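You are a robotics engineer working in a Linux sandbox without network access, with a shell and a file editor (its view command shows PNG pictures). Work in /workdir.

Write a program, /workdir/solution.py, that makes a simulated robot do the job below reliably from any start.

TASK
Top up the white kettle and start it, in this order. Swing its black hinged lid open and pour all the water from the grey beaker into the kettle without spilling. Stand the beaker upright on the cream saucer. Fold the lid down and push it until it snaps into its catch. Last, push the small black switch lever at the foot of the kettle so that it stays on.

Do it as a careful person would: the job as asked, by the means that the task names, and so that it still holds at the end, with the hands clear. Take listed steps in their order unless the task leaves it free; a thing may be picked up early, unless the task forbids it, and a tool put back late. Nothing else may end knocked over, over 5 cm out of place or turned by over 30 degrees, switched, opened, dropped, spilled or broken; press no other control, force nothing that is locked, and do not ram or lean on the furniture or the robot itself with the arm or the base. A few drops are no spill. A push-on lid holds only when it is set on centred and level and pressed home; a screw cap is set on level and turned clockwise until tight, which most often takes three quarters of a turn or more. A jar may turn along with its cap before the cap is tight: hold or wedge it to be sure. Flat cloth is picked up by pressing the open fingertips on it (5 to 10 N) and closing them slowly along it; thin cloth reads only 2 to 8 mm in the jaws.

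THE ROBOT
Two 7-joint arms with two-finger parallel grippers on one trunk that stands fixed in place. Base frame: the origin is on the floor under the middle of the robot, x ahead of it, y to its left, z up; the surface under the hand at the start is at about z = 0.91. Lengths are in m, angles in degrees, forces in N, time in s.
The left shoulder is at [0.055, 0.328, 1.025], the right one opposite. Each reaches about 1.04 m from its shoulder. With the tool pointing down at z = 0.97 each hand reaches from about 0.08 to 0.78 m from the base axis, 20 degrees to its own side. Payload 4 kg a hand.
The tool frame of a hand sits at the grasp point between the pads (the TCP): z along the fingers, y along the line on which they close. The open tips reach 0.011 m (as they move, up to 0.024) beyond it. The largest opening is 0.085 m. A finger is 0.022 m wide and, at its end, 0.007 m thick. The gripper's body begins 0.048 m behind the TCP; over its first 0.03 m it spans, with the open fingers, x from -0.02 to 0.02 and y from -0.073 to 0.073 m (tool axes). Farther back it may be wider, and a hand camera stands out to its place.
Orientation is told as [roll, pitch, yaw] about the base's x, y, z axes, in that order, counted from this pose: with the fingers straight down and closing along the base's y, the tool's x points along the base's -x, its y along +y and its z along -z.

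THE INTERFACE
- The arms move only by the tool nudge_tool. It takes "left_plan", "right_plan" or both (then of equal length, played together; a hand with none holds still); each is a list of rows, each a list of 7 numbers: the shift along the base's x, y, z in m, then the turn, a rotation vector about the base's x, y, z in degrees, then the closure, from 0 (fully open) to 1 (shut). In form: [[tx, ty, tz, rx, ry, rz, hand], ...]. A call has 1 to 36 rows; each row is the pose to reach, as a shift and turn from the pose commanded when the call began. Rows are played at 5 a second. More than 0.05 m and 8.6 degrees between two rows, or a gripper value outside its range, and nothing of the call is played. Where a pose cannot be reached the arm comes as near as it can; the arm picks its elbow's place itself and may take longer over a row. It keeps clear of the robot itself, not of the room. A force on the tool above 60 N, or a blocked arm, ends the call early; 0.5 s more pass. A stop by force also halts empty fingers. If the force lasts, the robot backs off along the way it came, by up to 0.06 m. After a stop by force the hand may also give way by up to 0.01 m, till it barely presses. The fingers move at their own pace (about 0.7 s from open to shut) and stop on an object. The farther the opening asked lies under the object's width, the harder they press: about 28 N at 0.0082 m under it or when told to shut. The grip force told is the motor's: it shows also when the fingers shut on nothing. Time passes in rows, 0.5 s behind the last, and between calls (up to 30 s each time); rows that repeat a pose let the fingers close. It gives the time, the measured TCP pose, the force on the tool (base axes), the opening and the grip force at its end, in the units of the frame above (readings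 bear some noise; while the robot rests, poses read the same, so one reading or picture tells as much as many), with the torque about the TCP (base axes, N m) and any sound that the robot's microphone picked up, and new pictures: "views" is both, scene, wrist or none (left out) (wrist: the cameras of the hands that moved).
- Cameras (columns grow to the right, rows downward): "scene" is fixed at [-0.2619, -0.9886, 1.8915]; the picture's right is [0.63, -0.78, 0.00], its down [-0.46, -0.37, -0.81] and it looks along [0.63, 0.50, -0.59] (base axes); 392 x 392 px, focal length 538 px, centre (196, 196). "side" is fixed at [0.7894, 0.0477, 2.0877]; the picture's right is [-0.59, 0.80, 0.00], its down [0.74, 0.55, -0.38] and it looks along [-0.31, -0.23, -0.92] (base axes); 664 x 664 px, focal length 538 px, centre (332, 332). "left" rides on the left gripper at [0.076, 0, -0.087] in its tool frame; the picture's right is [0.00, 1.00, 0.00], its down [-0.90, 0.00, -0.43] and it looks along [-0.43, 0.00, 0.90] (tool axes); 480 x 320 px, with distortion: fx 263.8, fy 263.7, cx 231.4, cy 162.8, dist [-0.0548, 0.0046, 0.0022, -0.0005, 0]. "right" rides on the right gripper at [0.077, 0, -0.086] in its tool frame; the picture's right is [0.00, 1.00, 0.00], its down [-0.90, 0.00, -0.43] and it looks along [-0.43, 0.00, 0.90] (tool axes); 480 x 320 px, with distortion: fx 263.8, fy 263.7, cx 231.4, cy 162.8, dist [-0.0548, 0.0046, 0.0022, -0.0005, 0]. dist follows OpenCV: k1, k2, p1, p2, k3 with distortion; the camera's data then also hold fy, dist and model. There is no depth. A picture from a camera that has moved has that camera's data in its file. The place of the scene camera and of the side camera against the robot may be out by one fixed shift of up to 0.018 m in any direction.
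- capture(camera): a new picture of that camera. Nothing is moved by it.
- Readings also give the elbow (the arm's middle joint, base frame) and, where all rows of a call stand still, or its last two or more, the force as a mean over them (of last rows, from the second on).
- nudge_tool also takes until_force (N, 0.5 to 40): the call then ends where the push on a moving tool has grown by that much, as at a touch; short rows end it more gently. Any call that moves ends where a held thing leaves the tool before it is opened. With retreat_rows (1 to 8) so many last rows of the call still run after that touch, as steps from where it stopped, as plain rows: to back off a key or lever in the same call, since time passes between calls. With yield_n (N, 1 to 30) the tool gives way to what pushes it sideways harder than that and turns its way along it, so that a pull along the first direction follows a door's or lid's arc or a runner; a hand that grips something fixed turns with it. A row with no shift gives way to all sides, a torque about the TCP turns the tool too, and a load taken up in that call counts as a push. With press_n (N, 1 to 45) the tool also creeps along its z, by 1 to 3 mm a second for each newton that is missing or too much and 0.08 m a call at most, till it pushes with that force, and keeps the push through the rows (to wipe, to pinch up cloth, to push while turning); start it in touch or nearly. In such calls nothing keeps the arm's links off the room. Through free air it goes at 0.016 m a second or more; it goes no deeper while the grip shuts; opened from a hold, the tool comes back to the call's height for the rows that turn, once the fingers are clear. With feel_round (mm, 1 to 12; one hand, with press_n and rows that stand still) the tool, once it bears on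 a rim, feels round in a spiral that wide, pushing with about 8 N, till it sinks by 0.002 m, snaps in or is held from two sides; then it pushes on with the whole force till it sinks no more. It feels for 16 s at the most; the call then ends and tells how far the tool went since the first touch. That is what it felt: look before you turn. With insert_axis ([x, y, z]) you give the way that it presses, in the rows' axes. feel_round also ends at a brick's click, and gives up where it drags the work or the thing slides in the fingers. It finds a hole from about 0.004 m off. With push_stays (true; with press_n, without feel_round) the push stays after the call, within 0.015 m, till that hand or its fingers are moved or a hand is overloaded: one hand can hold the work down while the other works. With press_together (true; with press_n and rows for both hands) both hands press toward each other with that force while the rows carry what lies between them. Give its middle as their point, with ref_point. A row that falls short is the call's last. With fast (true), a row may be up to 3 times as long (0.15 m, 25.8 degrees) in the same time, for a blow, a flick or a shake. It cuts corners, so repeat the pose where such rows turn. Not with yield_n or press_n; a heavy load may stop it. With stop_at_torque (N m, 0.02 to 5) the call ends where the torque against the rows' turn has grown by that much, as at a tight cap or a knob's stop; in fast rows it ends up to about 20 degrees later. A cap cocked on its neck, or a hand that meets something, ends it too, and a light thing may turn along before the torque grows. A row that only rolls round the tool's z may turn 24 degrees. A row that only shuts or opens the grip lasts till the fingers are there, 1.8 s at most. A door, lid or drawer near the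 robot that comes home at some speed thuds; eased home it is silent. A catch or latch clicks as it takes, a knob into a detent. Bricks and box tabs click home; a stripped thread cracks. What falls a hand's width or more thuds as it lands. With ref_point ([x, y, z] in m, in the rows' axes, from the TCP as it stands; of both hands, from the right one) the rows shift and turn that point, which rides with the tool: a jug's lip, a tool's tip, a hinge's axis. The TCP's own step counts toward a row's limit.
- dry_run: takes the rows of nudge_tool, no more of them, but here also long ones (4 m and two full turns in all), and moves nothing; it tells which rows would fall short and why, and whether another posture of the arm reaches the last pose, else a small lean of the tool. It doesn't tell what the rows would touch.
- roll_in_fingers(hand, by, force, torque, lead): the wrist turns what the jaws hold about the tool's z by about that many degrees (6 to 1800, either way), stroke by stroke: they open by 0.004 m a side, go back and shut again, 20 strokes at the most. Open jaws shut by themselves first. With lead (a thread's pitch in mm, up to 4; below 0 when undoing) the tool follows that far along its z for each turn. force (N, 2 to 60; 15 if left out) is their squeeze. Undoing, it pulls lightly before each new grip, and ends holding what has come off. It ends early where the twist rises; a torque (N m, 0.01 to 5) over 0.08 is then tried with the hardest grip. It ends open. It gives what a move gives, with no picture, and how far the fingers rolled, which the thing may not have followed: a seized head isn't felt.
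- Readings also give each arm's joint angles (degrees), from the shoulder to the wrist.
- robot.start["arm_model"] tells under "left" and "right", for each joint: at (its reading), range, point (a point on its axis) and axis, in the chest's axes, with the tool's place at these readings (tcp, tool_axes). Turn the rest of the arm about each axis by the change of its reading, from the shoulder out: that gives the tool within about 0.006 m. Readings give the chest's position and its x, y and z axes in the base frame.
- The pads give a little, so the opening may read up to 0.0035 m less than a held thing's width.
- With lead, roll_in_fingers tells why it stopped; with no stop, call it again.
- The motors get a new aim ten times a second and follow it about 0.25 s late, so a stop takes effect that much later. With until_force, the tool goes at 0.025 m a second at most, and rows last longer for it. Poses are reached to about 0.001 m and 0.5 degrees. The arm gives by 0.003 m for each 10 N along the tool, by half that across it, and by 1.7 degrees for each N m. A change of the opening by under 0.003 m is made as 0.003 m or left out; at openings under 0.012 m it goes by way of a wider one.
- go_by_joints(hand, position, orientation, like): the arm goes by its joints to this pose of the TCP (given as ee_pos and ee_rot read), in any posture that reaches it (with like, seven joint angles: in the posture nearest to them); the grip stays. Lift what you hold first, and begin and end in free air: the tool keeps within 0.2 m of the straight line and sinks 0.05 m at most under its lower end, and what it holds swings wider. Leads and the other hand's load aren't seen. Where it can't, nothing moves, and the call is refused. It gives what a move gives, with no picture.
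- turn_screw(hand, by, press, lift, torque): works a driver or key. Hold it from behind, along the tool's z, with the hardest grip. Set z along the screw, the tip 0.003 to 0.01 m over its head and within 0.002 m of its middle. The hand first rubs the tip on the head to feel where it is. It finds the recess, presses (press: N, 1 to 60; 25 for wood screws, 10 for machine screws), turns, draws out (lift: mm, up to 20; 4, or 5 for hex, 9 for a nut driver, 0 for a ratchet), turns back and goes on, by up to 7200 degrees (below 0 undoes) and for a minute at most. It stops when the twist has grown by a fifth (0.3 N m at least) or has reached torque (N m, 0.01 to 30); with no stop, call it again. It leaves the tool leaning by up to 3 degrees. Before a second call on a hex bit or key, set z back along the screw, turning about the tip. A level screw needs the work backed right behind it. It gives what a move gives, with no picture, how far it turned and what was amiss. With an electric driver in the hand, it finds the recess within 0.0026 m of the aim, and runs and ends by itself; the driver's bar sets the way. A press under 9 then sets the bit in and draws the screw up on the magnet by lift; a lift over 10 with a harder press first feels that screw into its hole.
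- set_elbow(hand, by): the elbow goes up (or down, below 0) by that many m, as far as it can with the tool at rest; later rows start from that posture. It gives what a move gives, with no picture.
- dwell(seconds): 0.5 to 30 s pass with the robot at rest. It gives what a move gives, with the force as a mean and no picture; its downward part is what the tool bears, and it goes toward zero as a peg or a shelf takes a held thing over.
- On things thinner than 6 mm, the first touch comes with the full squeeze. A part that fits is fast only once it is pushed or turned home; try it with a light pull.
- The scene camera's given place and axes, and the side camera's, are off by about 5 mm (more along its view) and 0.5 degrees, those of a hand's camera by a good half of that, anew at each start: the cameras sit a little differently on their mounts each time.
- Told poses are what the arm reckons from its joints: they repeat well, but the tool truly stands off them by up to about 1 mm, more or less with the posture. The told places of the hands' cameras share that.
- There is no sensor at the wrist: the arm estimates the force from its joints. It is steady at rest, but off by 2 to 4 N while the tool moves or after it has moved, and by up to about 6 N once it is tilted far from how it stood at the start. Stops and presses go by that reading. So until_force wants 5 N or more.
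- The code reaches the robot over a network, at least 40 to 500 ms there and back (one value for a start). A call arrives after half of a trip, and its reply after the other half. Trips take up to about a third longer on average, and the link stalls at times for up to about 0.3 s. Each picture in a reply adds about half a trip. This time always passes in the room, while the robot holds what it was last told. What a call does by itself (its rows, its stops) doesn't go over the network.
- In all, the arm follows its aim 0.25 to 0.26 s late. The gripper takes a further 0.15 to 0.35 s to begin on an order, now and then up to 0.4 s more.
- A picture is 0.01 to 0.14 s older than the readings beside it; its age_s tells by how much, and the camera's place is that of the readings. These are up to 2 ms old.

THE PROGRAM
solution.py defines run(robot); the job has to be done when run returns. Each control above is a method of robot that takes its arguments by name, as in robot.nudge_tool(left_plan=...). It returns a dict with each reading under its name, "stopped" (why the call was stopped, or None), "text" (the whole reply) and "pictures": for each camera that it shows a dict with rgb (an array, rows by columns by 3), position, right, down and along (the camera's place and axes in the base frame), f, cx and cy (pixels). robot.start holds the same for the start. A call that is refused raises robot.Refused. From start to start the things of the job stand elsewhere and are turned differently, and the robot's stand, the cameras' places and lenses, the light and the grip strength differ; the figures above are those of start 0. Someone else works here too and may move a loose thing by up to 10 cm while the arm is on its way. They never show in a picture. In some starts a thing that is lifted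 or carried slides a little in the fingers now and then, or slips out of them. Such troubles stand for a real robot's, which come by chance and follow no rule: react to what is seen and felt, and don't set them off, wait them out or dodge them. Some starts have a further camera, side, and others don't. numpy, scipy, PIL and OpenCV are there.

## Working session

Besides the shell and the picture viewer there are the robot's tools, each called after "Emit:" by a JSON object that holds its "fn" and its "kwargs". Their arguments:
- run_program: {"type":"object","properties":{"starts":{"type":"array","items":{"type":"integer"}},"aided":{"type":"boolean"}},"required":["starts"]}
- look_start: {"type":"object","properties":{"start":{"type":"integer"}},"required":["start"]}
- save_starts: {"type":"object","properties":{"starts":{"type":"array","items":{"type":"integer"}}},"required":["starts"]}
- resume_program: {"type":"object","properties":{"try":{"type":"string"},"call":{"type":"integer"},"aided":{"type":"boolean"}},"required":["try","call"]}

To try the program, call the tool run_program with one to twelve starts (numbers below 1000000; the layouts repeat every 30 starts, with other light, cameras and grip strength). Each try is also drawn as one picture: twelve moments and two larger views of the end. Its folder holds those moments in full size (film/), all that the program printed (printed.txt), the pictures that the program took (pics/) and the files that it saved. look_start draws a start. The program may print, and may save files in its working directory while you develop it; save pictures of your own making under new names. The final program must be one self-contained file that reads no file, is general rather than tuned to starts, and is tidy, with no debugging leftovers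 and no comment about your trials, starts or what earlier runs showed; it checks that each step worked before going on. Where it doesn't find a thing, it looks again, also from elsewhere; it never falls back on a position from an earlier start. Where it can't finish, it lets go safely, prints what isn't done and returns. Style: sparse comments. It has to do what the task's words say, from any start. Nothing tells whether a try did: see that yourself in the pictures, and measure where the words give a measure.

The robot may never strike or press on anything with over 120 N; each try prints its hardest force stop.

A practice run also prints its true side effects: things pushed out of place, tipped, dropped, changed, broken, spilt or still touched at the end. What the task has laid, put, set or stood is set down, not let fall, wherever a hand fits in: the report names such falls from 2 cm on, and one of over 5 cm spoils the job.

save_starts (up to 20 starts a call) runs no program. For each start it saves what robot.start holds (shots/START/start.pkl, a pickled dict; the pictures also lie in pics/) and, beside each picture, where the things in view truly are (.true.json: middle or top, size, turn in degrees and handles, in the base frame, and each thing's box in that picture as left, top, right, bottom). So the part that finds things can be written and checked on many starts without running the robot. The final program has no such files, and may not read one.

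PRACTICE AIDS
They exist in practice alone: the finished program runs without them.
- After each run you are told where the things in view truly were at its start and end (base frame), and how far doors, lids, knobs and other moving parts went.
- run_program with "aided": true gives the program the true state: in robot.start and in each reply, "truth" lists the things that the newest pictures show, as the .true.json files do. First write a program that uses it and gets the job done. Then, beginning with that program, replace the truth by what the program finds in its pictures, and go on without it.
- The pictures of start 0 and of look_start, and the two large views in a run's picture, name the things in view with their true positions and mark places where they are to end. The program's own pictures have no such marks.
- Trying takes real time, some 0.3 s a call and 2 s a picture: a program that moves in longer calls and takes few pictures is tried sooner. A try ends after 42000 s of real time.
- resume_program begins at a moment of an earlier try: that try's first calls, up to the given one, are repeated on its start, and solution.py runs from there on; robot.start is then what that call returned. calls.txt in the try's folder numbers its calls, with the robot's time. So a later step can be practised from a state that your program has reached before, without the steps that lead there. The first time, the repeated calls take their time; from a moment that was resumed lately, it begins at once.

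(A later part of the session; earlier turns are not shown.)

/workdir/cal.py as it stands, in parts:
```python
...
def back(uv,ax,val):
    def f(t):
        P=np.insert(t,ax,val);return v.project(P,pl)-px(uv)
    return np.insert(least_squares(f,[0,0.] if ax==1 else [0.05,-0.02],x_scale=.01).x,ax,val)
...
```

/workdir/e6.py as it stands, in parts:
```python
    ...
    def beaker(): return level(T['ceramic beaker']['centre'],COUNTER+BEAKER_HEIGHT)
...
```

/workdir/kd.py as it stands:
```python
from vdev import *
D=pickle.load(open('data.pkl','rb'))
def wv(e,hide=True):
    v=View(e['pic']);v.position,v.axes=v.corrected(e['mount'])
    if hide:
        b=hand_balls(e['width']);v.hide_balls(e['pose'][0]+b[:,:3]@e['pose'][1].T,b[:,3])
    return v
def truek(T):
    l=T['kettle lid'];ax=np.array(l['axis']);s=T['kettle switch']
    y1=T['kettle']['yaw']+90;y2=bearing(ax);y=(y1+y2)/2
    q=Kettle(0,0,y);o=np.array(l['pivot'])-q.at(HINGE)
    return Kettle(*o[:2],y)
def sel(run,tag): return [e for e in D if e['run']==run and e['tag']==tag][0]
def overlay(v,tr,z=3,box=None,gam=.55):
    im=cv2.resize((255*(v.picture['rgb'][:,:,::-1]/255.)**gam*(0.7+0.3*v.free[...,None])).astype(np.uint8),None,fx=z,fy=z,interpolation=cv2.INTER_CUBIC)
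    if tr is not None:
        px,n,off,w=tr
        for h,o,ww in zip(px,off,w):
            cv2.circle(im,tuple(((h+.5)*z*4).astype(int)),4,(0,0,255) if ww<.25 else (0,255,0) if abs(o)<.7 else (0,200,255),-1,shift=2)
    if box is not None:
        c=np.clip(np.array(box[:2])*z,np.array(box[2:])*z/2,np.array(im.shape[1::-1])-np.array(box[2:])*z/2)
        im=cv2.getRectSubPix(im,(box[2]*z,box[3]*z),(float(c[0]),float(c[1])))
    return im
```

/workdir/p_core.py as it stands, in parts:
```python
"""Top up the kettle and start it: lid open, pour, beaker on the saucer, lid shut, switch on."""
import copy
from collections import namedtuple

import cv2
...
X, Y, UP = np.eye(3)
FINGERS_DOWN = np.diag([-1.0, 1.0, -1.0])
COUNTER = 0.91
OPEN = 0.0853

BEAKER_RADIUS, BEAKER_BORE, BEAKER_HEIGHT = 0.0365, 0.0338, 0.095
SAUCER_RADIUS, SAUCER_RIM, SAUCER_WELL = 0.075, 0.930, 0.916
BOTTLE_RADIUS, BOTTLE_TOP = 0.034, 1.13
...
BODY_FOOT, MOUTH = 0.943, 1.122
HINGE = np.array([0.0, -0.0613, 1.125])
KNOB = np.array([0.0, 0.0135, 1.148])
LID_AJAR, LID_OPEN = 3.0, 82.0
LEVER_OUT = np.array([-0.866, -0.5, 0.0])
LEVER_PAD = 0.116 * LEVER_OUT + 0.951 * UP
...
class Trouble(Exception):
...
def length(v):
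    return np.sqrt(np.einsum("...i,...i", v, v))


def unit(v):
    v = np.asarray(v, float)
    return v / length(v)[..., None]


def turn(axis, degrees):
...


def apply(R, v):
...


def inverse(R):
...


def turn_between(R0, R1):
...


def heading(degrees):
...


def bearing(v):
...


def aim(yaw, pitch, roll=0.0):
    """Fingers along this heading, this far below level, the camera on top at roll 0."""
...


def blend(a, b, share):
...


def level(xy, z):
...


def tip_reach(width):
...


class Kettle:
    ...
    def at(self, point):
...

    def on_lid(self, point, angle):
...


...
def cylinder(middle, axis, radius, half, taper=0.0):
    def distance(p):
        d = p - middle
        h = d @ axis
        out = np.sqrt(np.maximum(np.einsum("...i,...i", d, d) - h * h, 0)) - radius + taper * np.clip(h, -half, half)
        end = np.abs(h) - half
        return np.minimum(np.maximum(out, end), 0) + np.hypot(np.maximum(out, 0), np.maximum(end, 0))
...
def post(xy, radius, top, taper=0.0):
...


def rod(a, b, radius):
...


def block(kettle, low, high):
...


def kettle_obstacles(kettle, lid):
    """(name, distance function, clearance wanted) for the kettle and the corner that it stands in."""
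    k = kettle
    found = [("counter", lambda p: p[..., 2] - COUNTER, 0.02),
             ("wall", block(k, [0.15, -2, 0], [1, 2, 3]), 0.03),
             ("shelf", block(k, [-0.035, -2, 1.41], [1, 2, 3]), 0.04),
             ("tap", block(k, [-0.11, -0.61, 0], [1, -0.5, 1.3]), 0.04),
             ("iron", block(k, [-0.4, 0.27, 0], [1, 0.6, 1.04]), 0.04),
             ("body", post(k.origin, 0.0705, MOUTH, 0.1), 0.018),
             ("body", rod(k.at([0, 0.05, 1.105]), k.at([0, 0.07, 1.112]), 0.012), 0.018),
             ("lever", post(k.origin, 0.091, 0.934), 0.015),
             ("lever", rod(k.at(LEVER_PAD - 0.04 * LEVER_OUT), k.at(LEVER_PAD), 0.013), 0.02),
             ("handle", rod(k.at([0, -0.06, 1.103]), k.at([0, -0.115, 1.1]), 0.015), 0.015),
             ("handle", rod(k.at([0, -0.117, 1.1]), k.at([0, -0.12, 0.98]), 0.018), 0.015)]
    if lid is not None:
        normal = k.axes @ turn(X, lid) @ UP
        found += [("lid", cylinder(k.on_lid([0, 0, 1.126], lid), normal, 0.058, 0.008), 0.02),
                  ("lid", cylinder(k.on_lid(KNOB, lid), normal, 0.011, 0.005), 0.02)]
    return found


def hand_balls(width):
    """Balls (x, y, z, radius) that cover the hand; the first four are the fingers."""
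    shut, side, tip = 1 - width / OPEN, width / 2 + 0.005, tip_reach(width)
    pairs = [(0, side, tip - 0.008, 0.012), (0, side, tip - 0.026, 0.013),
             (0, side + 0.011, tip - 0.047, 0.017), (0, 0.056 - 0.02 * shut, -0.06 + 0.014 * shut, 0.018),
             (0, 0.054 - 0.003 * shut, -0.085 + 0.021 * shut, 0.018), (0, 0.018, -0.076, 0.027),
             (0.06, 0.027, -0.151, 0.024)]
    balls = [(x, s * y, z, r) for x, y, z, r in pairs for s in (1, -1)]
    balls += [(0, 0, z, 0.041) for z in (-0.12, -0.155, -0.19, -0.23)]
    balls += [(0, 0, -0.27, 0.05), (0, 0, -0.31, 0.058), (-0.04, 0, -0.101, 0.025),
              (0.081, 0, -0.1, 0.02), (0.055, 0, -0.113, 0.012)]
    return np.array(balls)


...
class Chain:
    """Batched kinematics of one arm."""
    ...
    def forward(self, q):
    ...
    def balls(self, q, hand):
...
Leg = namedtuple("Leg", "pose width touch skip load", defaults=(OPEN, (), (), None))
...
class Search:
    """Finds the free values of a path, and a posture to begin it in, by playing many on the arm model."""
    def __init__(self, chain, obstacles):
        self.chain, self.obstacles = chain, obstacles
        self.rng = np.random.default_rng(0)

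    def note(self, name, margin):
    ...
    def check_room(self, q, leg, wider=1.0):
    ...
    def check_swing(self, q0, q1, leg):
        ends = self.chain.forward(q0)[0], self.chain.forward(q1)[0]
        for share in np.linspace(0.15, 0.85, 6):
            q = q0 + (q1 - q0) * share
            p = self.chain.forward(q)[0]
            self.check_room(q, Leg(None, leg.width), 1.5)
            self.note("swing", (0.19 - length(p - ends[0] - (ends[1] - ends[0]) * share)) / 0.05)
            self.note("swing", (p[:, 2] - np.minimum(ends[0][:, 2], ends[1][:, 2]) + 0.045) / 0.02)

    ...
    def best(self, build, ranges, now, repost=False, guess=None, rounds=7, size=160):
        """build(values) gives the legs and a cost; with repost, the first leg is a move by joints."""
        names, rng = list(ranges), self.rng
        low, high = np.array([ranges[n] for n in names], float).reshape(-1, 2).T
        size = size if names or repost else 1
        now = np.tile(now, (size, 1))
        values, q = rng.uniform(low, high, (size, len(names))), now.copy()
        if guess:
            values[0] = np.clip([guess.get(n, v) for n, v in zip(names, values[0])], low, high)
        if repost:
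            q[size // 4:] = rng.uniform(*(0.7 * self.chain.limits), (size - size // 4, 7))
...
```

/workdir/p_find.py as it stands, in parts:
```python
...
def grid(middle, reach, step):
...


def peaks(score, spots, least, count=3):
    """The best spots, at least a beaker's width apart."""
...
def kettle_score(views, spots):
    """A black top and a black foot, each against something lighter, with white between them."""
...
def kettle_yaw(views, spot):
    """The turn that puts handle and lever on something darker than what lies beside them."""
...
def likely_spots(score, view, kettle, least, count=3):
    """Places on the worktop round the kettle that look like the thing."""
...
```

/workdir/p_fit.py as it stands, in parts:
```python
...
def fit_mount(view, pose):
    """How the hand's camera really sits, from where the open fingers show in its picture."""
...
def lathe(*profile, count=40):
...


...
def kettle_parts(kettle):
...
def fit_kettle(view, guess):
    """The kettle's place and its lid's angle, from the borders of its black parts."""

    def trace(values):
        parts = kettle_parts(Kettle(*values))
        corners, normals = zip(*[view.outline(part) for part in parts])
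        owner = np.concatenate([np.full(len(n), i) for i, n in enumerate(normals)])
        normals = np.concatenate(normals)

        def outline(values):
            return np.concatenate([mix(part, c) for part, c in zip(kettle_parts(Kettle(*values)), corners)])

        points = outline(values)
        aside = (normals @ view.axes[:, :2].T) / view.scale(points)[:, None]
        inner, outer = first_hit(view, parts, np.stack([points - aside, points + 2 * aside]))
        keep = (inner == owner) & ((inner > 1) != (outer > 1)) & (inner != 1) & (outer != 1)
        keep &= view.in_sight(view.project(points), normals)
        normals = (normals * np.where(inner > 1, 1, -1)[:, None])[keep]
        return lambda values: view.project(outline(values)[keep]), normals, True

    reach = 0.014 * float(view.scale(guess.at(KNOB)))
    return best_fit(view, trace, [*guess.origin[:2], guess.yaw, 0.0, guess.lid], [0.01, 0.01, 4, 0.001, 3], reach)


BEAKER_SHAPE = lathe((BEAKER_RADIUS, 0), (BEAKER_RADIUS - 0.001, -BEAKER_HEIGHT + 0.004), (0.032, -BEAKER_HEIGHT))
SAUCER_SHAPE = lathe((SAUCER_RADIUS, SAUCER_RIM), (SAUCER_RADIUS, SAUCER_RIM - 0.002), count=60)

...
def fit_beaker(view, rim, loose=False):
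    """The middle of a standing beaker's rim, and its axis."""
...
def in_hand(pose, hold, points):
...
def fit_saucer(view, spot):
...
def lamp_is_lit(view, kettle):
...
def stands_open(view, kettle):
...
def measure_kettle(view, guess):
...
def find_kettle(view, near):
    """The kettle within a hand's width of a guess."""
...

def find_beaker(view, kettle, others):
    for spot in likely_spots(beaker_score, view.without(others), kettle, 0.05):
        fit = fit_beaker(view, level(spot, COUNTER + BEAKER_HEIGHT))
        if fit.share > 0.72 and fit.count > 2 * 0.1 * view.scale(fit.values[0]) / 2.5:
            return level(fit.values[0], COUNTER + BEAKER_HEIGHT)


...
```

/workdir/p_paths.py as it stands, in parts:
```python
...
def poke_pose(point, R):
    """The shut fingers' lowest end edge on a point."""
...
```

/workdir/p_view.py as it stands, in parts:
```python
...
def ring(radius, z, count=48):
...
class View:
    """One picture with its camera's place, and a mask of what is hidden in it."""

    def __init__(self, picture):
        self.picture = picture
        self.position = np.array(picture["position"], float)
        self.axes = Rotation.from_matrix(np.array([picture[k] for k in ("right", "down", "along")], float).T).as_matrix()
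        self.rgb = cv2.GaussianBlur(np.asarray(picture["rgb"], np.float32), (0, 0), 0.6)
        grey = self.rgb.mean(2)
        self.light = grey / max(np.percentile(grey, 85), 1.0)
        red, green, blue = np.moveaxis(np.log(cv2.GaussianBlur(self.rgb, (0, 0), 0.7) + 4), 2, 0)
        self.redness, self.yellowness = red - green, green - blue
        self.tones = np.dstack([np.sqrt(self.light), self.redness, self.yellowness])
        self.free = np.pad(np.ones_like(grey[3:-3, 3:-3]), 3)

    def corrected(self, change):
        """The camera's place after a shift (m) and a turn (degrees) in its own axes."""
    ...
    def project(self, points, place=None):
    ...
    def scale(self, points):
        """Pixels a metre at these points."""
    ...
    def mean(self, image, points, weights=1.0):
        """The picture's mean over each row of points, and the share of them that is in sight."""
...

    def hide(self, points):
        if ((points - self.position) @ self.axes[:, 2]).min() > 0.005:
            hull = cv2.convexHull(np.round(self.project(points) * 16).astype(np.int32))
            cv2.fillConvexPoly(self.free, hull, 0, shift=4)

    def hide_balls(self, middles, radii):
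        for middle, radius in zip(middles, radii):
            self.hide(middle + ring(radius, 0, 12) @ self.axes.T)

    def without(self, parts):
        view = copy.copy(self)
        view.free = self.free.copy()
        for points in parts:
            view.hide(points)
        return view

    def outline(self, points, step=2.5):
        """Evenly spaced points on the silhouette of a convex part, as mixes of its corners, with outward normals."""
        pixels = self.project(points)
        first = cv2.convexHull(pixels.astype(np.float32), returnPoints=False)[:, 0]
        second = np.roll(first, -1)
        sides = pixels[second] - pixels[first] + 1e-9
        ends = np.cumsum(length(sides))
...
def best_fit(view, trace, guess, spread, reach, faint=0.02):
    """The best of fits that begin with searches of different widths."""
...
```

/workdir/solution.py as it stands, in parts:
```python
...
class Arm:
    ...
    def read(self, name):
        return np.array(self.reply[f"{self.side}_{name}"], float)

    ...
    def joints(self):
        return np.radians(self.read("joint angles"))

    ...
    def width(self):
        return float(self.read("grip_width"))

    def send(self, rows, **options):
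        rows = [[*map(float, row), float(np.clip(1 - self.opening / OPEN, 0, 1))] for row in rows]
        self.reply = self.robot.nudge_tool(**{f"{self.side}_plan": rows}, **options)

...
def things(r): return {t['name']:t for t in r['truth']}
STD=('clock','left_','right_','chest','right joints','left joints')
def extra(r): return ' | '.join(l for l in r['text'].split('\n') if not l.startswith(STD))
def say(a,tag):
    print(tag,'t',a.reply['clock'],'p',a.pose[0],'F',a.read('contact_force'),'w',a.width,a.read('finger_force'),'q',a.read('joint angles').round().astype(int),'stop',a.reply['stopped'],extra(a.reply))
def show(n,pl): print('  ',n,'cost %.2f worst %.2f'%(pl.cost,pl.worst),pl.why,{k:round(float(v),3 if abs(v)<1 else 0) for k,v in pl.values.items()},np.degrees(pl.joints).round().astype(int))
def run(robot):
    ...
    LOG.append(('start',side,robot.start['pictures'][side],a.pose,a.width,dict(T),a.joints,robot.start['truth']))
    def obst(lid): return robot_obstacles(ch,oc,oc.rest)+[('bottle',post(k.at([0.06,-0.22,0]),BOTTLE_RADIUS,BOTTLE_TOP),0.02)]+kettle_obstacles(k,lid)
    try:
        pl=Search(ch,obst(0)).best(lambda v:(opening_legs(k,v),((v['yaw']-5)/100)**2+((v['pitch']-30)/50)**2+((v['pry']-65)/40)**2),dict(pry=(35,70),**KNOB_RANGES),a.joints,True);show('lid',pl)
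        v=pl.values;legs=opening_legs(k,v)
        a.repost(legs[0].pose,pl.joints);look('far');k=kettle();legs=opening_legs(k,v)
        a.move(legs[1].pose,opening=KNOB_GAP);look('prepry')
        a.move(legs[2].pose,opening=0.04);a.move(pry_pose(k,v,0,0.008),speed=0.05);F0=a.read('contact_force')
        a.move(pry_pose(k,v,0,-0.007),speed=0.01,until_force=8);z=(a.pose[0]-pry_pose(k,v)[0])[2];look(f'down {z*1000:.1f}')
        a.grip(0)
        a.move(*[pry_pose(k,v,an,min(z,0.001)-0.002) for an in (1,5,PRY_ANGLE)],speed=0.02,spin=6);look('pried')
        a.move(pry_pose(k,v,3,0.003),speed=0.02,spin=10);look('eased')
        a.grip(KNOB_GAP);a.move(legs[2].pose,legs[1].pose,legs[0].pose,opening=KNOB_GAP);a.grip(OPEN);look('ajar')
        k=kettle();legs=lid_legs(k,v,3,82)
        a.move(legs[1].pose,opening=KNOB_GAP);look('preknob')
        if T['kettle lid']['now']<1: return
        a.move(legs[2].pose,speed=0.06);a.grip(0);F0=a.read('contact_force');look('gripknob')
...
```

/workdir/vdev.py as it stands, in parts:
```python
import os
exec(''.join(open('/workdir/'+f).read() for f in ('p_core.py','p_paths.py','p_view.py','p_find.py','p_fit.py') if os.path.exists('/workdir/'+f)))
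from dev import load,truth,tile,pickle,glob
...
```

View /workdir/v/a.png

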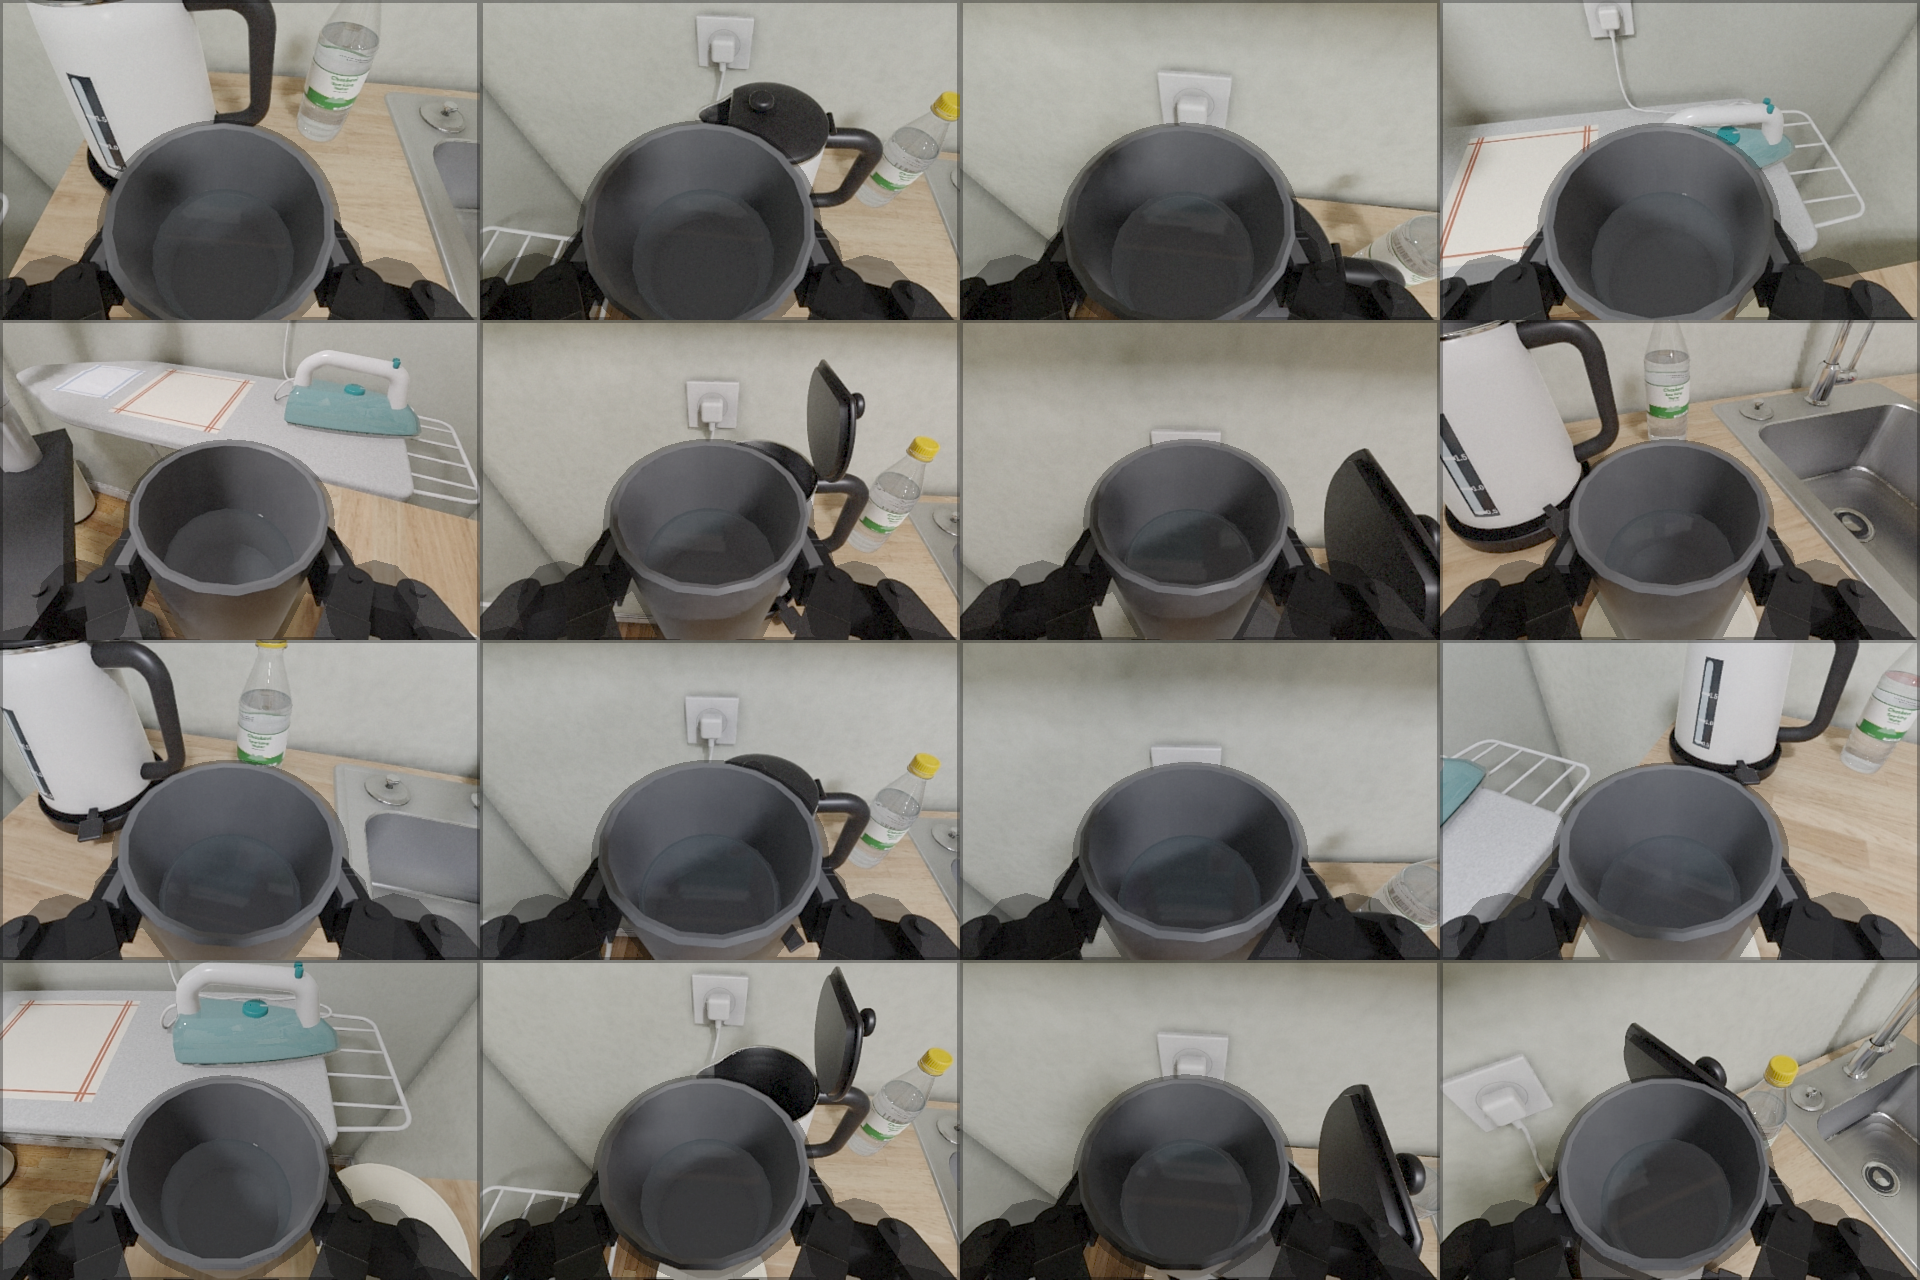

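```bash
cd /workdir && grep -h -E "^(lever|press|touch|near|over)|  lever|  press" runs/006_start0/printed.txt runs/007_start0/printed.txt | cut -c1-200; grep -h press runs/013_*/out.txt | cut -c1-220; python3 - <<'E'
from kd import *
for e in D:
    if e['tag']=='lever':
        k=truek(e['T']);R=e['pose'][1];P=poke_pose(k.at(LEVER_PAD),R);print(e['run'],((e['pose'][0]-P[0])*1000).round(1),e['T']['kettle switch']['now'],e['T']['kettle']['tilt'])
R={}
for e in D:
    if e['tag'] in('preknob','prepry','preknob2','prelever','rel','far','far2','far3','back'):
        k=truek(e['T']);k.lid=e['T']['kettle lid']['now'];f=fit_kettle(wv(e),k);q=Kettle(*f.values)
        P=LEVER_PAD if 'lever' in e['tag'] or e['tag']=='far3' else None
        d=q.at(P)-k.at(P) if P is not None else q.on_lid(KNOB,q.lid)-k.on_lid(KNOB,k.lid)
        R.setdefault(e['tag'],[]).append((f.share,f.count,length(d)*1000))
for t,r in R.items(): r=np.array(r);print(t,'share',r[:,0].round(2),'n',r[:,1].min(),'err',r[:,2].round(1))
E
cat t_plan.py | head -50; grep -n "kettle_score" t*.py | head
```

```text
over t 110.3 p [ 0.58  -0.305  1.062] F [-0.5  1.8 -2.4] w 0.0716 27.3 q [-120  -85  -57   78  -47   84  -44] stop None 
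near t 112.5 p [ 0.581 -0.304  0.994] F [-2.2  0.2 -1.9] w 0.0716 27.4 q [-118  -91  -60   83  -50   81  -47] stop None 
touch t 115.7 p [ 0.58  -0.304  0.98 ] F [-0.8  1.5 -2.1] w 0.0716 27.0 q [-118  -93  -60   84  -52   81  -47] stop stopped in row 13 (right hand): the force on the tool changed by as much as was aske
press5 [-0.001  0.     0.005] t 161.2 p [ 0.795 -0.47   1.177] F [-0.7  1.3  2.1] w 0.0 17.8 q [-147  -63  -75   61  -62   56  -14] stop stopped in row 11 (right hand): the force on the tool changed b
    press lid 2.6 [0.797, -0.493, 1.127] sw 0.0 beaker {'centre': [0.581, -0.308, 0.964], 'yaw': -172.0, 'tilt': 0, 'foot_top_z': [0.916, 1.011]} [0.581, -0.307, 0.92]
press10 [0.    0.001 0.002] t 164.1 p [ 0.796 -0.469  1.174] F [0.3 1.9 1.6] w 0.0 22.2 q [-146  -64  -75   62  -63   55  -14] stop stopped in row 10 (right hand): the force on the tool changed by as 
    press lid -0.0 [0.797, -0.493, 1.125] sw 0.0 beaker {'centre': [0.581, -0.308, 0.964], 'yaw': -172.0, 'tilt': 0, 'foot_top_z': [0.916, 1.011]} [0.581, -0.307, 0.92]
press15 [-0.     0.001  0.002] t 167.2 p [ 0.795 -0.468  1.174] F [0.2 1.9 0.4] w 0.0 22.5 q [-146  -64  -75   63  -63   54  -13] stop stopped in row 11 (right hand): the force on the tool changed by 
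    press lid -0.0 [0.797, -0.493, 1.125] sw 0.0 beaker {'centre': [0.581, -0.308, 0.964], 'yaw': -172.0, 'tilt': 0, 'foot_top_z': [0.916, 1.011]} [0.581, -0.307, 0.92]
   lever cost 0.21 worst 0.57 lever {'yaw': 30.0, 'pitch': 48.0, 'roll': -0.04} [-121  -28  -72   91  -51   62   37]
over t 179.0 p [ 0.675 -0.46   1.   ] F [ 0.5  0.3 -3.2] w 0.0 22.3 q [-149  -40 -108  101  -79   40   60] stop None 
lever0.002 [-0.     0.     0.002] t 183.0 p [ 0.675 -0.459  0.978] F [ 0.1  1.1 -2.1] w 0.0 22.9 q [-150  -42 -110  103  -83   39   63] stop None 
    lever lid -0.0 [0.797, -0.493, 1.125] sw 0.0 beaker {'centre': [0.581, -0.308, 0.964], 'yaw': -172.0, 'tilt': 0, 'foot_top_z': [0.916, 1.011]} [0.581, -0.307, 0.92]
lever-0.002 [-0.001  0.     0.   ] t 184.9 p [ 0.674 -0.459  0.976] F [1.1 2.3 0.3] w 0.0 18.1 q [-150  -42 -111  103  -84   39   64] stop None 
    lever lid -0.0 [0.797, -0.493, 1.125] sw 0.6 beaker {'centre': [0.581, -0.308, 0.964], 'yaw': -172.0, 'tilt': 0, 'foot_top_z': [0.916, 1.011]} [0.581, -0.307, 0.92]
lever-0.005 [ 0.    -0.    -0.006] t 187.1 p [ 0.675 -0.46   0.97 ] F [ 0.3  0.5 -1.3] w 0.0 23.0 q [-150  -42 -111  104  -86   38   66] stop None heard: click
    lever lid -0.0 [0.797, -0.493, 1.125] sw 14.0 beaker {'centre': [0.581, -0.308, 0.964], 'yaw': -172.0, 'tilt': 0, 'foot_top_z': [0.916, 1.011]} [0.581, -0.307, 0.92]
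lever-0.008 [ 0.001  0.    -0.008] t 188.8 p [ 0.675 -0.459  0.968] F [-0.3  0.3 -2.5] w 0.0 22.7 q [-151  -42 -112  103  -86   39   66] stop None 
    lever lid -0.0 [0.797, -0.493, 1.125] sw 14.0 beaker {'centre': [0.581, -0.308, 0.964], 'yaw': -172.0, 'tilt': 0, 'foot_top_z': [0.916, 1.011]} [0.581, -0.307, 0.92]
lever-0.011 [-0.    -0.001 -0.01 ] t 190.8 p [ 0.674 -0.46   0.966] F [-0.8  0.6 -2.3] w 0.0 22.6 q [-151  -43 -112  104  -86   38   66] stop None 
    lever lid -0.0 [0.797, -0.493, 1.125] sw 14.0 beaker {'centre': [0.581, -0.308, 0.964], 'yaw': -172.0, 'tilt': 0, 'foot_top_z': [0.916, 1.011]} [0.581, -0.307, 0.92]
lever-0.014 [-0.     0.001 -0.012] t 192.7 p [ 0.675 -0.459  0.964] F [-2.2  0.6  3.1] w 0.0 18.2 q [-151  -43 -112  104  -87   38   68] stop None 
    lever lid -0.0 [0.797, -0.493, 1.125] sw 14.0 beaker {'centre': [0.581, -0.308, 0.964], 'yaw': -172.0, 'tilt': 0, 'foot_top_z': [0.916, 1.011]} [0.581, -0.307, 0.92]
press15 2.6 t 87.2 lid -0.0 tilt 0 yaw -134.0 kettle [-1.  2.  0.] knob [-15.9   0.5  24.7] F [1.3 0.1 0.2] M [ 0.46 -0.28  0.45] w 0.0 35.3 heard: click | stopped in row 17 (right hand): the force on the tool changed by
press15 0.7 t 98.1 lid -0.0 tilt 0 yaw -90.0 kettle [ 0. -1.  0.] knob [-13.8   2.3  26. ] F [ 0.3  0.9 14.4] M [ 0.01 -0.49  0.06] w 0.0 25.9 heard: click
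press15 2.9 t 98.0 lid -0.0 tilt 0 yaw -135.0 kettle [-1.  1.  0.] knob [-15.    1.7  27.8] F [-0.4 -0.5 -1. ] M [ 0.19 -0.06  0.25] w 0.0 19.8 heard: click | stopped in row 16 (right hand): the force on the tool changed
press15 1.4 t 89.2 lid -0.0 tilt 0 yaw -133.0 kettle [-1.  2.  0.] knob [-14.    1.1  26.9] F [1.9 1.2 3.1] M [-0.09 -0.02 -0.23] w 0.0 12.0 heard: click | stopped in row 18 (right hand): the force on the tool changed by
009_start1 [-2.3 -1.9 -9.9] 14.0 0
009_start14 [-1.7 -1.9 -9.2] 14.0 0
009_start15 [ -1.9  -1.7 -10.4] 14.0 0
009_start17 [ 0.5 -2.9 -8.9] 14.0 0
009_start24 [-1.4 -1.7 -9.2] 14.0 0
009_start29 [-1.4 -1.8 -9.8] 14.0 0
009_start3 [ -1.7  -0.6 -10. ] 14.0 0
009_start9 [-1.8 -2.1 -9.4] 14.0 0
006_start0 [-3.7 -2.3  2.9] 0.0 0
006_start0 [-4.2 -2.5  1. ] 0.6 0
006_start0 [-3.5 -2.9 -5.3] 14.0 0
006_start0 [-3.1 -2.4 -7.3] 14.0 0
006_start0 [-4.1 -3.1 -9.2] 14.0 0
006_start0 [ -3.6  -1.9 -10.5] 14.0 0
far share [0.95 0.98 0.97 0.95 0.96 0.96 0.87 0.97 0.96 0.96 0.95 0.83 0.95] n 281.0 err [2.1 0.6 1.1 1.3 0.7 2.9 1.4 0.9 1.1 3.1 0.6 2.6 1.9]
preknob share [0.96 0.9  0.91 0.93 0.98 0.83 0.93 0.92 0.81 0.88 0.92 0.79 0.93] n 149.0 err [2.5 0.9 1.7 1.4 0.9 1.2 1.4 0.7 3.9 3.4 0.4 1.  1.4]
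back share [0.84 0.96 0.87 0.92 0.9  0.94 0.79 0.95 0.93 0.92 0.93 0.86 0.85] n 256.0 err [2.9 1.1 1.8 0.9 1.2 2.1 1.8 1.4 2.  2.8 1.1 1.9 0.9]
far2 share [0.87 0.98 0.   0.93 0.96 0.9  0.76 0.96 0.96 0.96 0.94 0.84 0.88] n 0.0 err [1.9 1.3 0.  0.6 1.5 2.8 1.5 1.5 2.2 3.  1.  1.1 0.6]
preknob2 share [0.73 0.93 0.   0.93 0.92 0.94 0.91 0.94 0.73 0.91 0.92 0.84 0.91] n 0.0 err [2.5 1.2 0.  1.5 1.7 1.7 1.5 0.9 1.1 2.1 1.1 1.8 0.9]
rel share [0.87 0.84 0.7  0.9  0.85 0.81 0.94 0.75 0.81 0.89 0.91 0.8  0.84 0.9 ] n 144.0 err [2.4 2.2 0.9 0.6 0.3 3.8 1.2 3.  5.3 3.  0.7 1.5 1.  1.4]
far3 share [0.87 0.95 0.85 0.93 0.93 0.8  0.76 0.88 0.92] n 285.0 err [2.2 1.1 1.3 1.4 1.1 1.4 1.2 0.3 1.4]
prelever share [0.75 0.8  0.76 0.83 0.85 0.77 0.71 0.8  0.79] n 205.0 err [2.5 1.4 1.5 1.9 0.9 1.2 4.1 1.  0.9]
prepry share [0.96 0.89 1.   0.87] n 19.0 err [2.6 2.8 3.3 2.9]
import sys,time
exec(open('p_core.py').read()+open('p_paths.py').read())
from dev import load,truth
np.set_printoptions(suppress=True,linewidth=200,precision=0)
def show(n,pl): print('  ',n,'cost %.2f worst %.2f'%(pl.cost,pl.worst),pl.why,{k:round(float(v),3 if abs(v)<1 else 0) for k,v in pl.values.items()},np.degrees(pl.joints))
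for s in map(int,sys.argv[1:]):
    st=load(s);T=truth(s);l=T['kettle lid'];k=Kettle(*l['centre'][:2],bearing(np.array(l['axis'])))
    side='left' if k.origin[1]>0 else 'right';o='left' if side=='right' else 'right'
    ch=Chain(st,side);oc=Chain(st,o)
    b=level(T['ceramic beaker']['centre'],COUNTER+BEAKER_HEIGHT);sa=np.array(T['saucer']['centre'])
    base=robot_obstacles(ch,oc,oc.rest)+[('bottle',post(k.at([0.06,-0.22,0]),BOTTLE_RADIUS,BOTTLE_TOP),0.02),('saucer',post(sa,SAUCER_RADIUS,SAUCER_RIM),0.015)]
    B=[('beaker',post(b,BEAKER_RADIUS,b[2]),0.03)]
    t=time.time();print(s)
    pl=Search(ch,base+B+kettle_obstacles(k,0)).best(lambda v:(lid_legs(k,v,0,82),0),KNOB_RANGES,ch.rest,True);show('lid',pl)
    def build(v):
        legs,hold=fetch_legs(b,v)
        return legs+pour_legs(k,v,hold,legs[-1].pose)+place_legs(sa,v,hold),3*v['height']
    r=bearing(b-ch.shoulder);r2=bearing(sa-ch.shoulder)
    p2=Search(ch,base+B+kettle_obstacles(k,82)).best(build,dict(yaw=(r-110,r+110),pitch=(12,35),set_yaw=(r2-90,r2+90),**POUR_RANGES),pl.joints,True,rounds=10);show('pour',p2)
    B=[('beaker',post(sa,BEAKER_RADIUS,1.014),0.03)]
    p3=Search(ch,base+B+kettle_obstacles(k,0)).best(lambda v:(lever_legs(k,v),0),LEVER_RANGES,pl.joints,True);show('lever',p3)
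    print('   t',round(time.time()-t,1))
t_find.py:11:    p=rep('K',lambda sp:kettle_score(V,sp),grid([0.6,0],0.9,0.012),k.origin)
```

```bash
cd /workdir && mkdir -p old && cp p_*.py old/ && python3 - <<'E'
import re
def sub(f,a,b):
    s=open(f).read();assert s.count(a)==1,(f,a,s.count(a));open(f,'w').write(s.replace(a,b))
sub('p_core.py','''        self.chain, self.obstacles = chain, obstacles
        self.rng = np.random.default_rng(0)
''','''        self.chain, self.obstacles, self.margins = chain, obstacles, {}
''')
sub('p_core.py','names, rng = list(ranges), self.rng','names, rng = list(ranges), RANDOM')
sub('p_core.py','OPEN = 0.0853\n','OPEN = 0.0853\nRANDOM = np.random.default_rng(0)\n')
sub('p_core.py','self.check_room(q, Leg(None, leg.width), 1.5)','self.check_room(q, leg, 1.5)')
sub('p_view.py','''    def hide(self, points):
        if ((points - self.position) @ self.axes[:, 2]).min() > 0.005:
            hull = cv2.convexHull(np.round(self.project(points) * 16).astype(np.int32))
            cv2.fillConvexPoly(self.free, hull, 0, shift=4)

    def hide_balls(self, middles, radii):
        for middle, radius in zip(middles, radii):
            self.hide(middle + ring(radius, 0, 12) @ self.axes.T)

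    def without(self, parts):
        view = copy.copy(self)
        view.free = self.free.copy()
        for points in parts:
            view.hide(points)
        return view
''','''    def without(self, parts):
        """The same picture with these convex parts masked."""
        view = copy.copy(self)
        view.free = self.free.copy()
        for points in parts:
            if ((points - self.position) @ self.axes[:, 2]).min() > 0.005:
                hull = cv2.convexHull(np.round(self.project(points) * 16).astype(np.int32))
                cv2.fillConvexPoly(view.free, hull, 0, shift=4)
        return view

    def without_balls(self, middles, radii):
        return self.without([middle + ring(radius, 0, 12) @ self.axes.T for middle, radius in zip(middles, radii)])
''')
sub('kd.py',"v.hide_balls(","v=v.without_balls(")
sub('vdev.py',"v.hide_balls(","v=v.without_balls(")
sub('p_fit.py','''    return best_fit(view, trace, [*guess.origin[:2], guess.yaw, 0.0, guess.lid], [0.01, 0.01, 4, 0.001, 3], reach)
''','''    lid = LID_AJAR / 2 if guess.lid < 20 else guess.lid
    return best_fit(view, trace, [*guess.origin[:2], guess.yaw, 0.0, lid], [0.01, 0.01, 4, 0.001, 3], reach)
''')
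s=open('p_fit.py').read()
s=s[:s.index('def find_beaker')]+'''def find_beaker(view, kettle, others, saucer):
    """The middle of a standing beaker's rim and its axis, which may lean where it stands on the saucer."""
    for spot in likely_spots(beaker_score, view.without(others), kettle, 0.05):
        fit = fit_beaker(view, level(spot, COUNTER + BEAKER_HEIGHT))
        if saucer is not None and length(level(fit.values[0] - saucer, 0)) < SAUCER_RADIUS + 0.02:
            fit = fit_beaker(view, level(spot, SAUCER_WELL + BEAKER_HEIGHT), loose=True)
        if fit.share > 0.72 and fit.count > 0.08 * view.scale(fit.values[0]):
            return Beaker(*fit.values)


def find_saucer(view, kettle):
    for spot in likely_spots(saucer_score, view, kettle, 0.1):
        fit = fit_saucer(view, spot)
        if fit.share > 0.8 and fit.count > 0.068 * view.scale(level(spot, SAUCER_RIM)):
            return level(fit.values, SAUCER_WELL)


def find_bottle(view, kettle):
    for spot in likely_spots(bottle_score, view, kettle, 0.3, 1):
        if unit(view.position - level(spot, BOTTLE_TOP))[2] > 0.35:
            return spot
'''
s=s.replace('''SAUCER_SHAPE = lathe(''','''BOTTLE_SHAPE = lathe((BOTTLE_RADIUS, COUNTER), (BOTTLE_RADIUS, 1.06), (0.016, BOTTLE_TOP))
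SAUCER_SHAPE = lathe(''')
open('p_fit.py','w').write(s)
E
cat > p_paths.py <<'E'


# ---------------------------------------------------------------- the paths of the job

GRIP_DEPTH, GRIP_SHORT = 0.031, 0.003
KNOB_WIDTH, KNOB_GAP = 0.022, 0.05
PALM, PRY_ANGLE = np.array([-0.02, 0, -0.05]), 9.0
CAMERA = np.array([0.076, 0, -0.087])
FULL_TILT = 112.0

KNOB_RANGES = dict(yaw=(-25, 35), pitch=(15, 45))
POUR_RANGES = dict(way=(-50, 50), way_end=(-60, 30), lean=(5, 45), height=(0.025, 0.06))
LEVER_RANGES = dict(yaw=(-20, 80), pitch=(35, 70), roll=(-25, 25))

# A standing beaker: the middle of its rim, and its axis. A held one: that point and its axes in the tool frame.
Beaker = namedtuple("Beaker", "rim axis")
Hold = namedtuple("Hold", "rim axes")


def drawn_back(pose, back, up=0.0):
    return pose[0] - back * pose[1][..., :, 2] + up * UP, pose[1]


def view_pose(point, v, dip):
    """The hand's camera at a distance from a point, which it sees this far below the fingers' direction."""
    R, sight = aim(v["yaw"], v["pitch"]), aim(v["yaw"], v["pitch"] + dip)[..., :, 2]
    return point - v["distance"][..., None] * sight - apply(R, CAMERA), R


def knob_pose(kettle, v, angle):
    """The pads' lower front corners on the knob, clear of the lid's dome."""
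    R = turn(kettle.axes[:, 0], angle) @ aim(kettle.yaw + v["yaw"], v["pitch"])
    return kettle.on_lid(KNOB, angle) - apply(R, [-0.004, 0, tip_reach(KNOB_WIDTH) - 0.009]), R


def knob_cost(v):
    return ((v["yaw"] - 5) / 100) ** 2 + ((v["pitch"] - 30) / 50) ** 2


def swing_legs(kettle, v, begin, end):
    first, last = knob_pose(kettle, v, begin), knob_pose(kettle, v, end)
    near = dict(touch=("body",), skip=("lid",))
    legs = [Leg(drawn_back(first, 0.16, 0.02)), Leg(drawn_back(first, 0.06), KNOB_GAP), Leg(first, KNOB_GAP, **near)]
    legs += [Leg(knob_pose(kettle, v, a), KNOB_WIDTH, **near) for a in np.linspace(begin, end, 9)[1:]]
    return legs + [Leg(drawn_back(last, 0.13), KNOB_GAP, **near), Leg(drawn_back(knob_pose(kettle, v, 0), 0.18, 0.02))]


def pry_pose(kettle, v, angle=0.0, up=0.0):
    """Level fingers round the knob and the palm on the lid near its hinge, tipped up about the palm."""
    flat, tipped = aim(kettle.yaw + v["pry"], -2.0), aim(kettle.yaw + v["pry"], -2.0 - angle)
    palm = kettle.at(KNOB) + apply(flat, PALM - [0, 0, 0.011]) + up * UP
    return palm - apply(tipped, PALM), tipped


def pry_legs(kettle, v):
    grip, near = pry_pose(kettle, v), dict(skip=("lid", "body", "handle"))
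    front, before = Leg(drawn_back(knob_pose(kettle, v, 0), 0.16, 0.02)), Leg(drawn_back(grip, 0.05, 0.06), KNOB_GAP)
    over = Leg(drawn_back(grip, 0, 0.028), 0.04, **near)
    return [front, before, over, Leg(pry_pose(kettle, v, PRY_ANGLE), 0.04, **near), over, before._replace(**near), front]


def poke_pose(point, R):
    """The shut fingers' lowest end edge on a point."""
    edge = -0.009 * np.clip(3 * R[..., 2, :1], -1, 1) * X + tip_reach(0.0) * UP
    return point - apply(R, edge), R


def press_legs(kettle, v):
    touch = poke_pose(kettle.at(KNOB + 0.004 * UP), aim(kettle.yaw + v["yaw"], v["pitch"]))
    over, near = drawn_back(touch, 0, 0.015), dict(touch=("body",), skip=("lid",))
    return [Leg(drawn_back(over, 0.16)), Leg(drawn_back(over, 0.06), 0.0), Leg(over, 0.0, **near), Leg(touch, 0.0, **near)]


def lever_legs(kettle, v):
    touch = poke_pose(kettle.at(LEVER_PAD), aim(kettle.yaw + v["yaw"], v["pitch"], v["roll"]))
    over, near = drawn_back(touch, 0, 0.025), ("lever", "counter")
    return [Leg(drawn_back(over, 0.16, 0.08)), Leg(drawn_back(over, 0.05), 0.0), Leg(over, 0.0, near), Leg(touch, 0.0, near),
            Leg(drawn_back(touch, 0, -0.012), 0.0, near)]


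def hold_of(pose, rim, upright=UP):
    axis = apply(inverse(pose[1]), upright)
    ahead = unit(np.cross(Y, axis))
    ahead = ahead * np.sign(ahead[..., 2:])
    return Hold(apply(inverse(pose[1]), rim - pose[0]), np.stack([ahead, np.cross(axis, ahead), axis], -1))


def carrying(hold, rim, axes):
    R = axes @ inverse(hold.axes)
    return rim - apply(R, hold.rim), R


def loaded(pose, hold, touch=()):
    """A leg with the beaker in the hand."""
    points = np.concatenate([ring(BEAKER_RADIUS, -depth, 10) for depth in np.linspace(0, BEAKER_HEIGHT, 4)])
    return Leg(pose, 2 * BEAKER_RADIUS, touch, ("beaker",), hold.rim[..., None, :] + points @ inverse(hold.axes))


def fetch_legs(rim, v):
    grip = rim - GRIP_DEPTH * UP - GRIP_SHORT * heading(v["yaw"]), aim(v["yaw"], v["pitch"])
    before = grip[0] - 0.075 * heading(v["yaw"]) + 0.035 * UP, grip[1]
    above = before[0] - 0.015 * heading(v["yaw"]) + 0.13 * UP, grip[1]
    hold = hold_of(grip, rim)
    lifted = loaded(drawn_back(grip, 0, 0.1), hold, ("counter", "saucer", "lever", "bottle", "handle"))
    return [Leg(above), Leg(before, touch=("beaker",)), Leg(grip, skip=("beaker",)), lifted], hold


def pour_pose(kettle, v, hold, tilt):
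    """The beaker tipped to the hand's right, its lip just short of the middle of the kettle's mouth."""
    way = kettle.yaw - 90 + v["way"] + (v["way_end"] - v["way"]) * tilt / FULL_TILT
    ahead = heading(way)
    swing = turn(heading(way + 90), np.broadcast_to(tilt, np.shape(way)))
    height = MOUTH + v["height"] + np.interp(tilt, [0, 30, 50, 70, 90], [0.085, 0.075, 0.048, 0.018, 0])
    lip = kettle.at([0, 0.004, 0]) + height[..., None] * UP - 0.014 * ahead
    return carrying(hold, lip - BEAKER_RADIUS * apply(swing, ahead), swing @ turn(UP, way + 90 - v["lean"]))


def pour_legs(kettle, v, hold):
    """From the front of the kettle to the full tilt and back."""
    tilts = np.linspace(0, FULL_TILT, 9)
    poses = [pour_pose(kettle, v, hold, tilt) for tilt in np.r_[tilts, tilts[-3::-2]]]
    front = poses[0][0] - 0.16 * kettle.axes[:, 0], poses[0][1]
    return [loaded(pose, hold) for pose in (front, *poses, front)]


def place_legs(spot, v, hold):
    down = carrying(hold, spot + BEAKER_HEIGHT * UP, turn(UP, v["set_yaw"]))
    away = down[0] - 0.07 * heading(v["set_yaw"]) + 0.04 * UP, down[1]
    return [loaded(drawn_back(down, 0, 0.08), hold), loaded(down, hold, ("counter", "saucer")),
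            Leg(away, skip=("beaker",)), Leg(drawn_back(away, 0.02, 0.14), skip=("beaker",))]


def robot_obstacles(chain, other, joints):
    points = other.forward(joints[None])
    line = [*points[2][0, [1, 3, 5]], points[0][0]]
    return [("other arm", rod(a, b, 0.09), 0.05) for a, b in zip(line, line[1:])] + [
        ("mast", rod(np.array([-0.02, 0, 0.7]), np.array([-0.02, 0, 1.9]), 0.06), 0.05),
        ("own base", rod(chain.shoulder - 0.3 * UP, chain.shoulder, 0.07), 0.04)]
E
cat > p_arm.py <<'E'


# ---------------------------------------------------------------- one arm with its camera

class Arm:
    def __init__(self, robot, side):
        self.robot, self.side, self.reply = robot, side, robot.start
        self.chain = Chain(robot.start, side)
        self.opening, self.mounts, self.clicks = OPEN, [], 0

    def read(self, name):
        return np.array(self.reply[f"{self.side}_{name}"], float)

    @property
    def pose(self):
        return self.read("ee_pos"), Rotation.from_euler("xyz", self.read("ee_rot"), degrees=True).as_matrix() @ FINGERS_DOWN

    @property
    def joints(self):
        return np.radians(self.read("joint angles"))

    @property
    def width(self):
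        return float(self.read("grip_width"))

    def picture(self):
        """What the hand's camera sees; the open fingers in it tell how the camera really sits."""
        self.reply = self.robot.capture(camera=self.side)
        view = View(self.reply["pictures"][self.side])
        if self.width > OPEN - 0.001 and len(self.mounts) < 7:
            fit = fit_mount(view, self.pose)
            if fit.share > 0.8:
                self.mounts.append(fit.values)
        if self.mounts:
            view.position, view.axes = view.corrected(np.median(self.mounts, axis=0))
        return view

    def mask_hand(self, view):
        balls, (p, R) = hand_balls(self.width), self.pose
        return view.without_balls(p + balls[:, :3] @ R.T, balls[:, 3])

    def send(self, rows, **options):
        rows = [[*map(float, row), float(np.clip(1 - self.opening / OPEN, 0, 1))] for row in rows]
        self.reply = self.robot.nudge_tool(**{f"{self.side}_plan": rows}, **options)
        self.clicks += "click" in self.reply["text"]

    def grip(self, opening):
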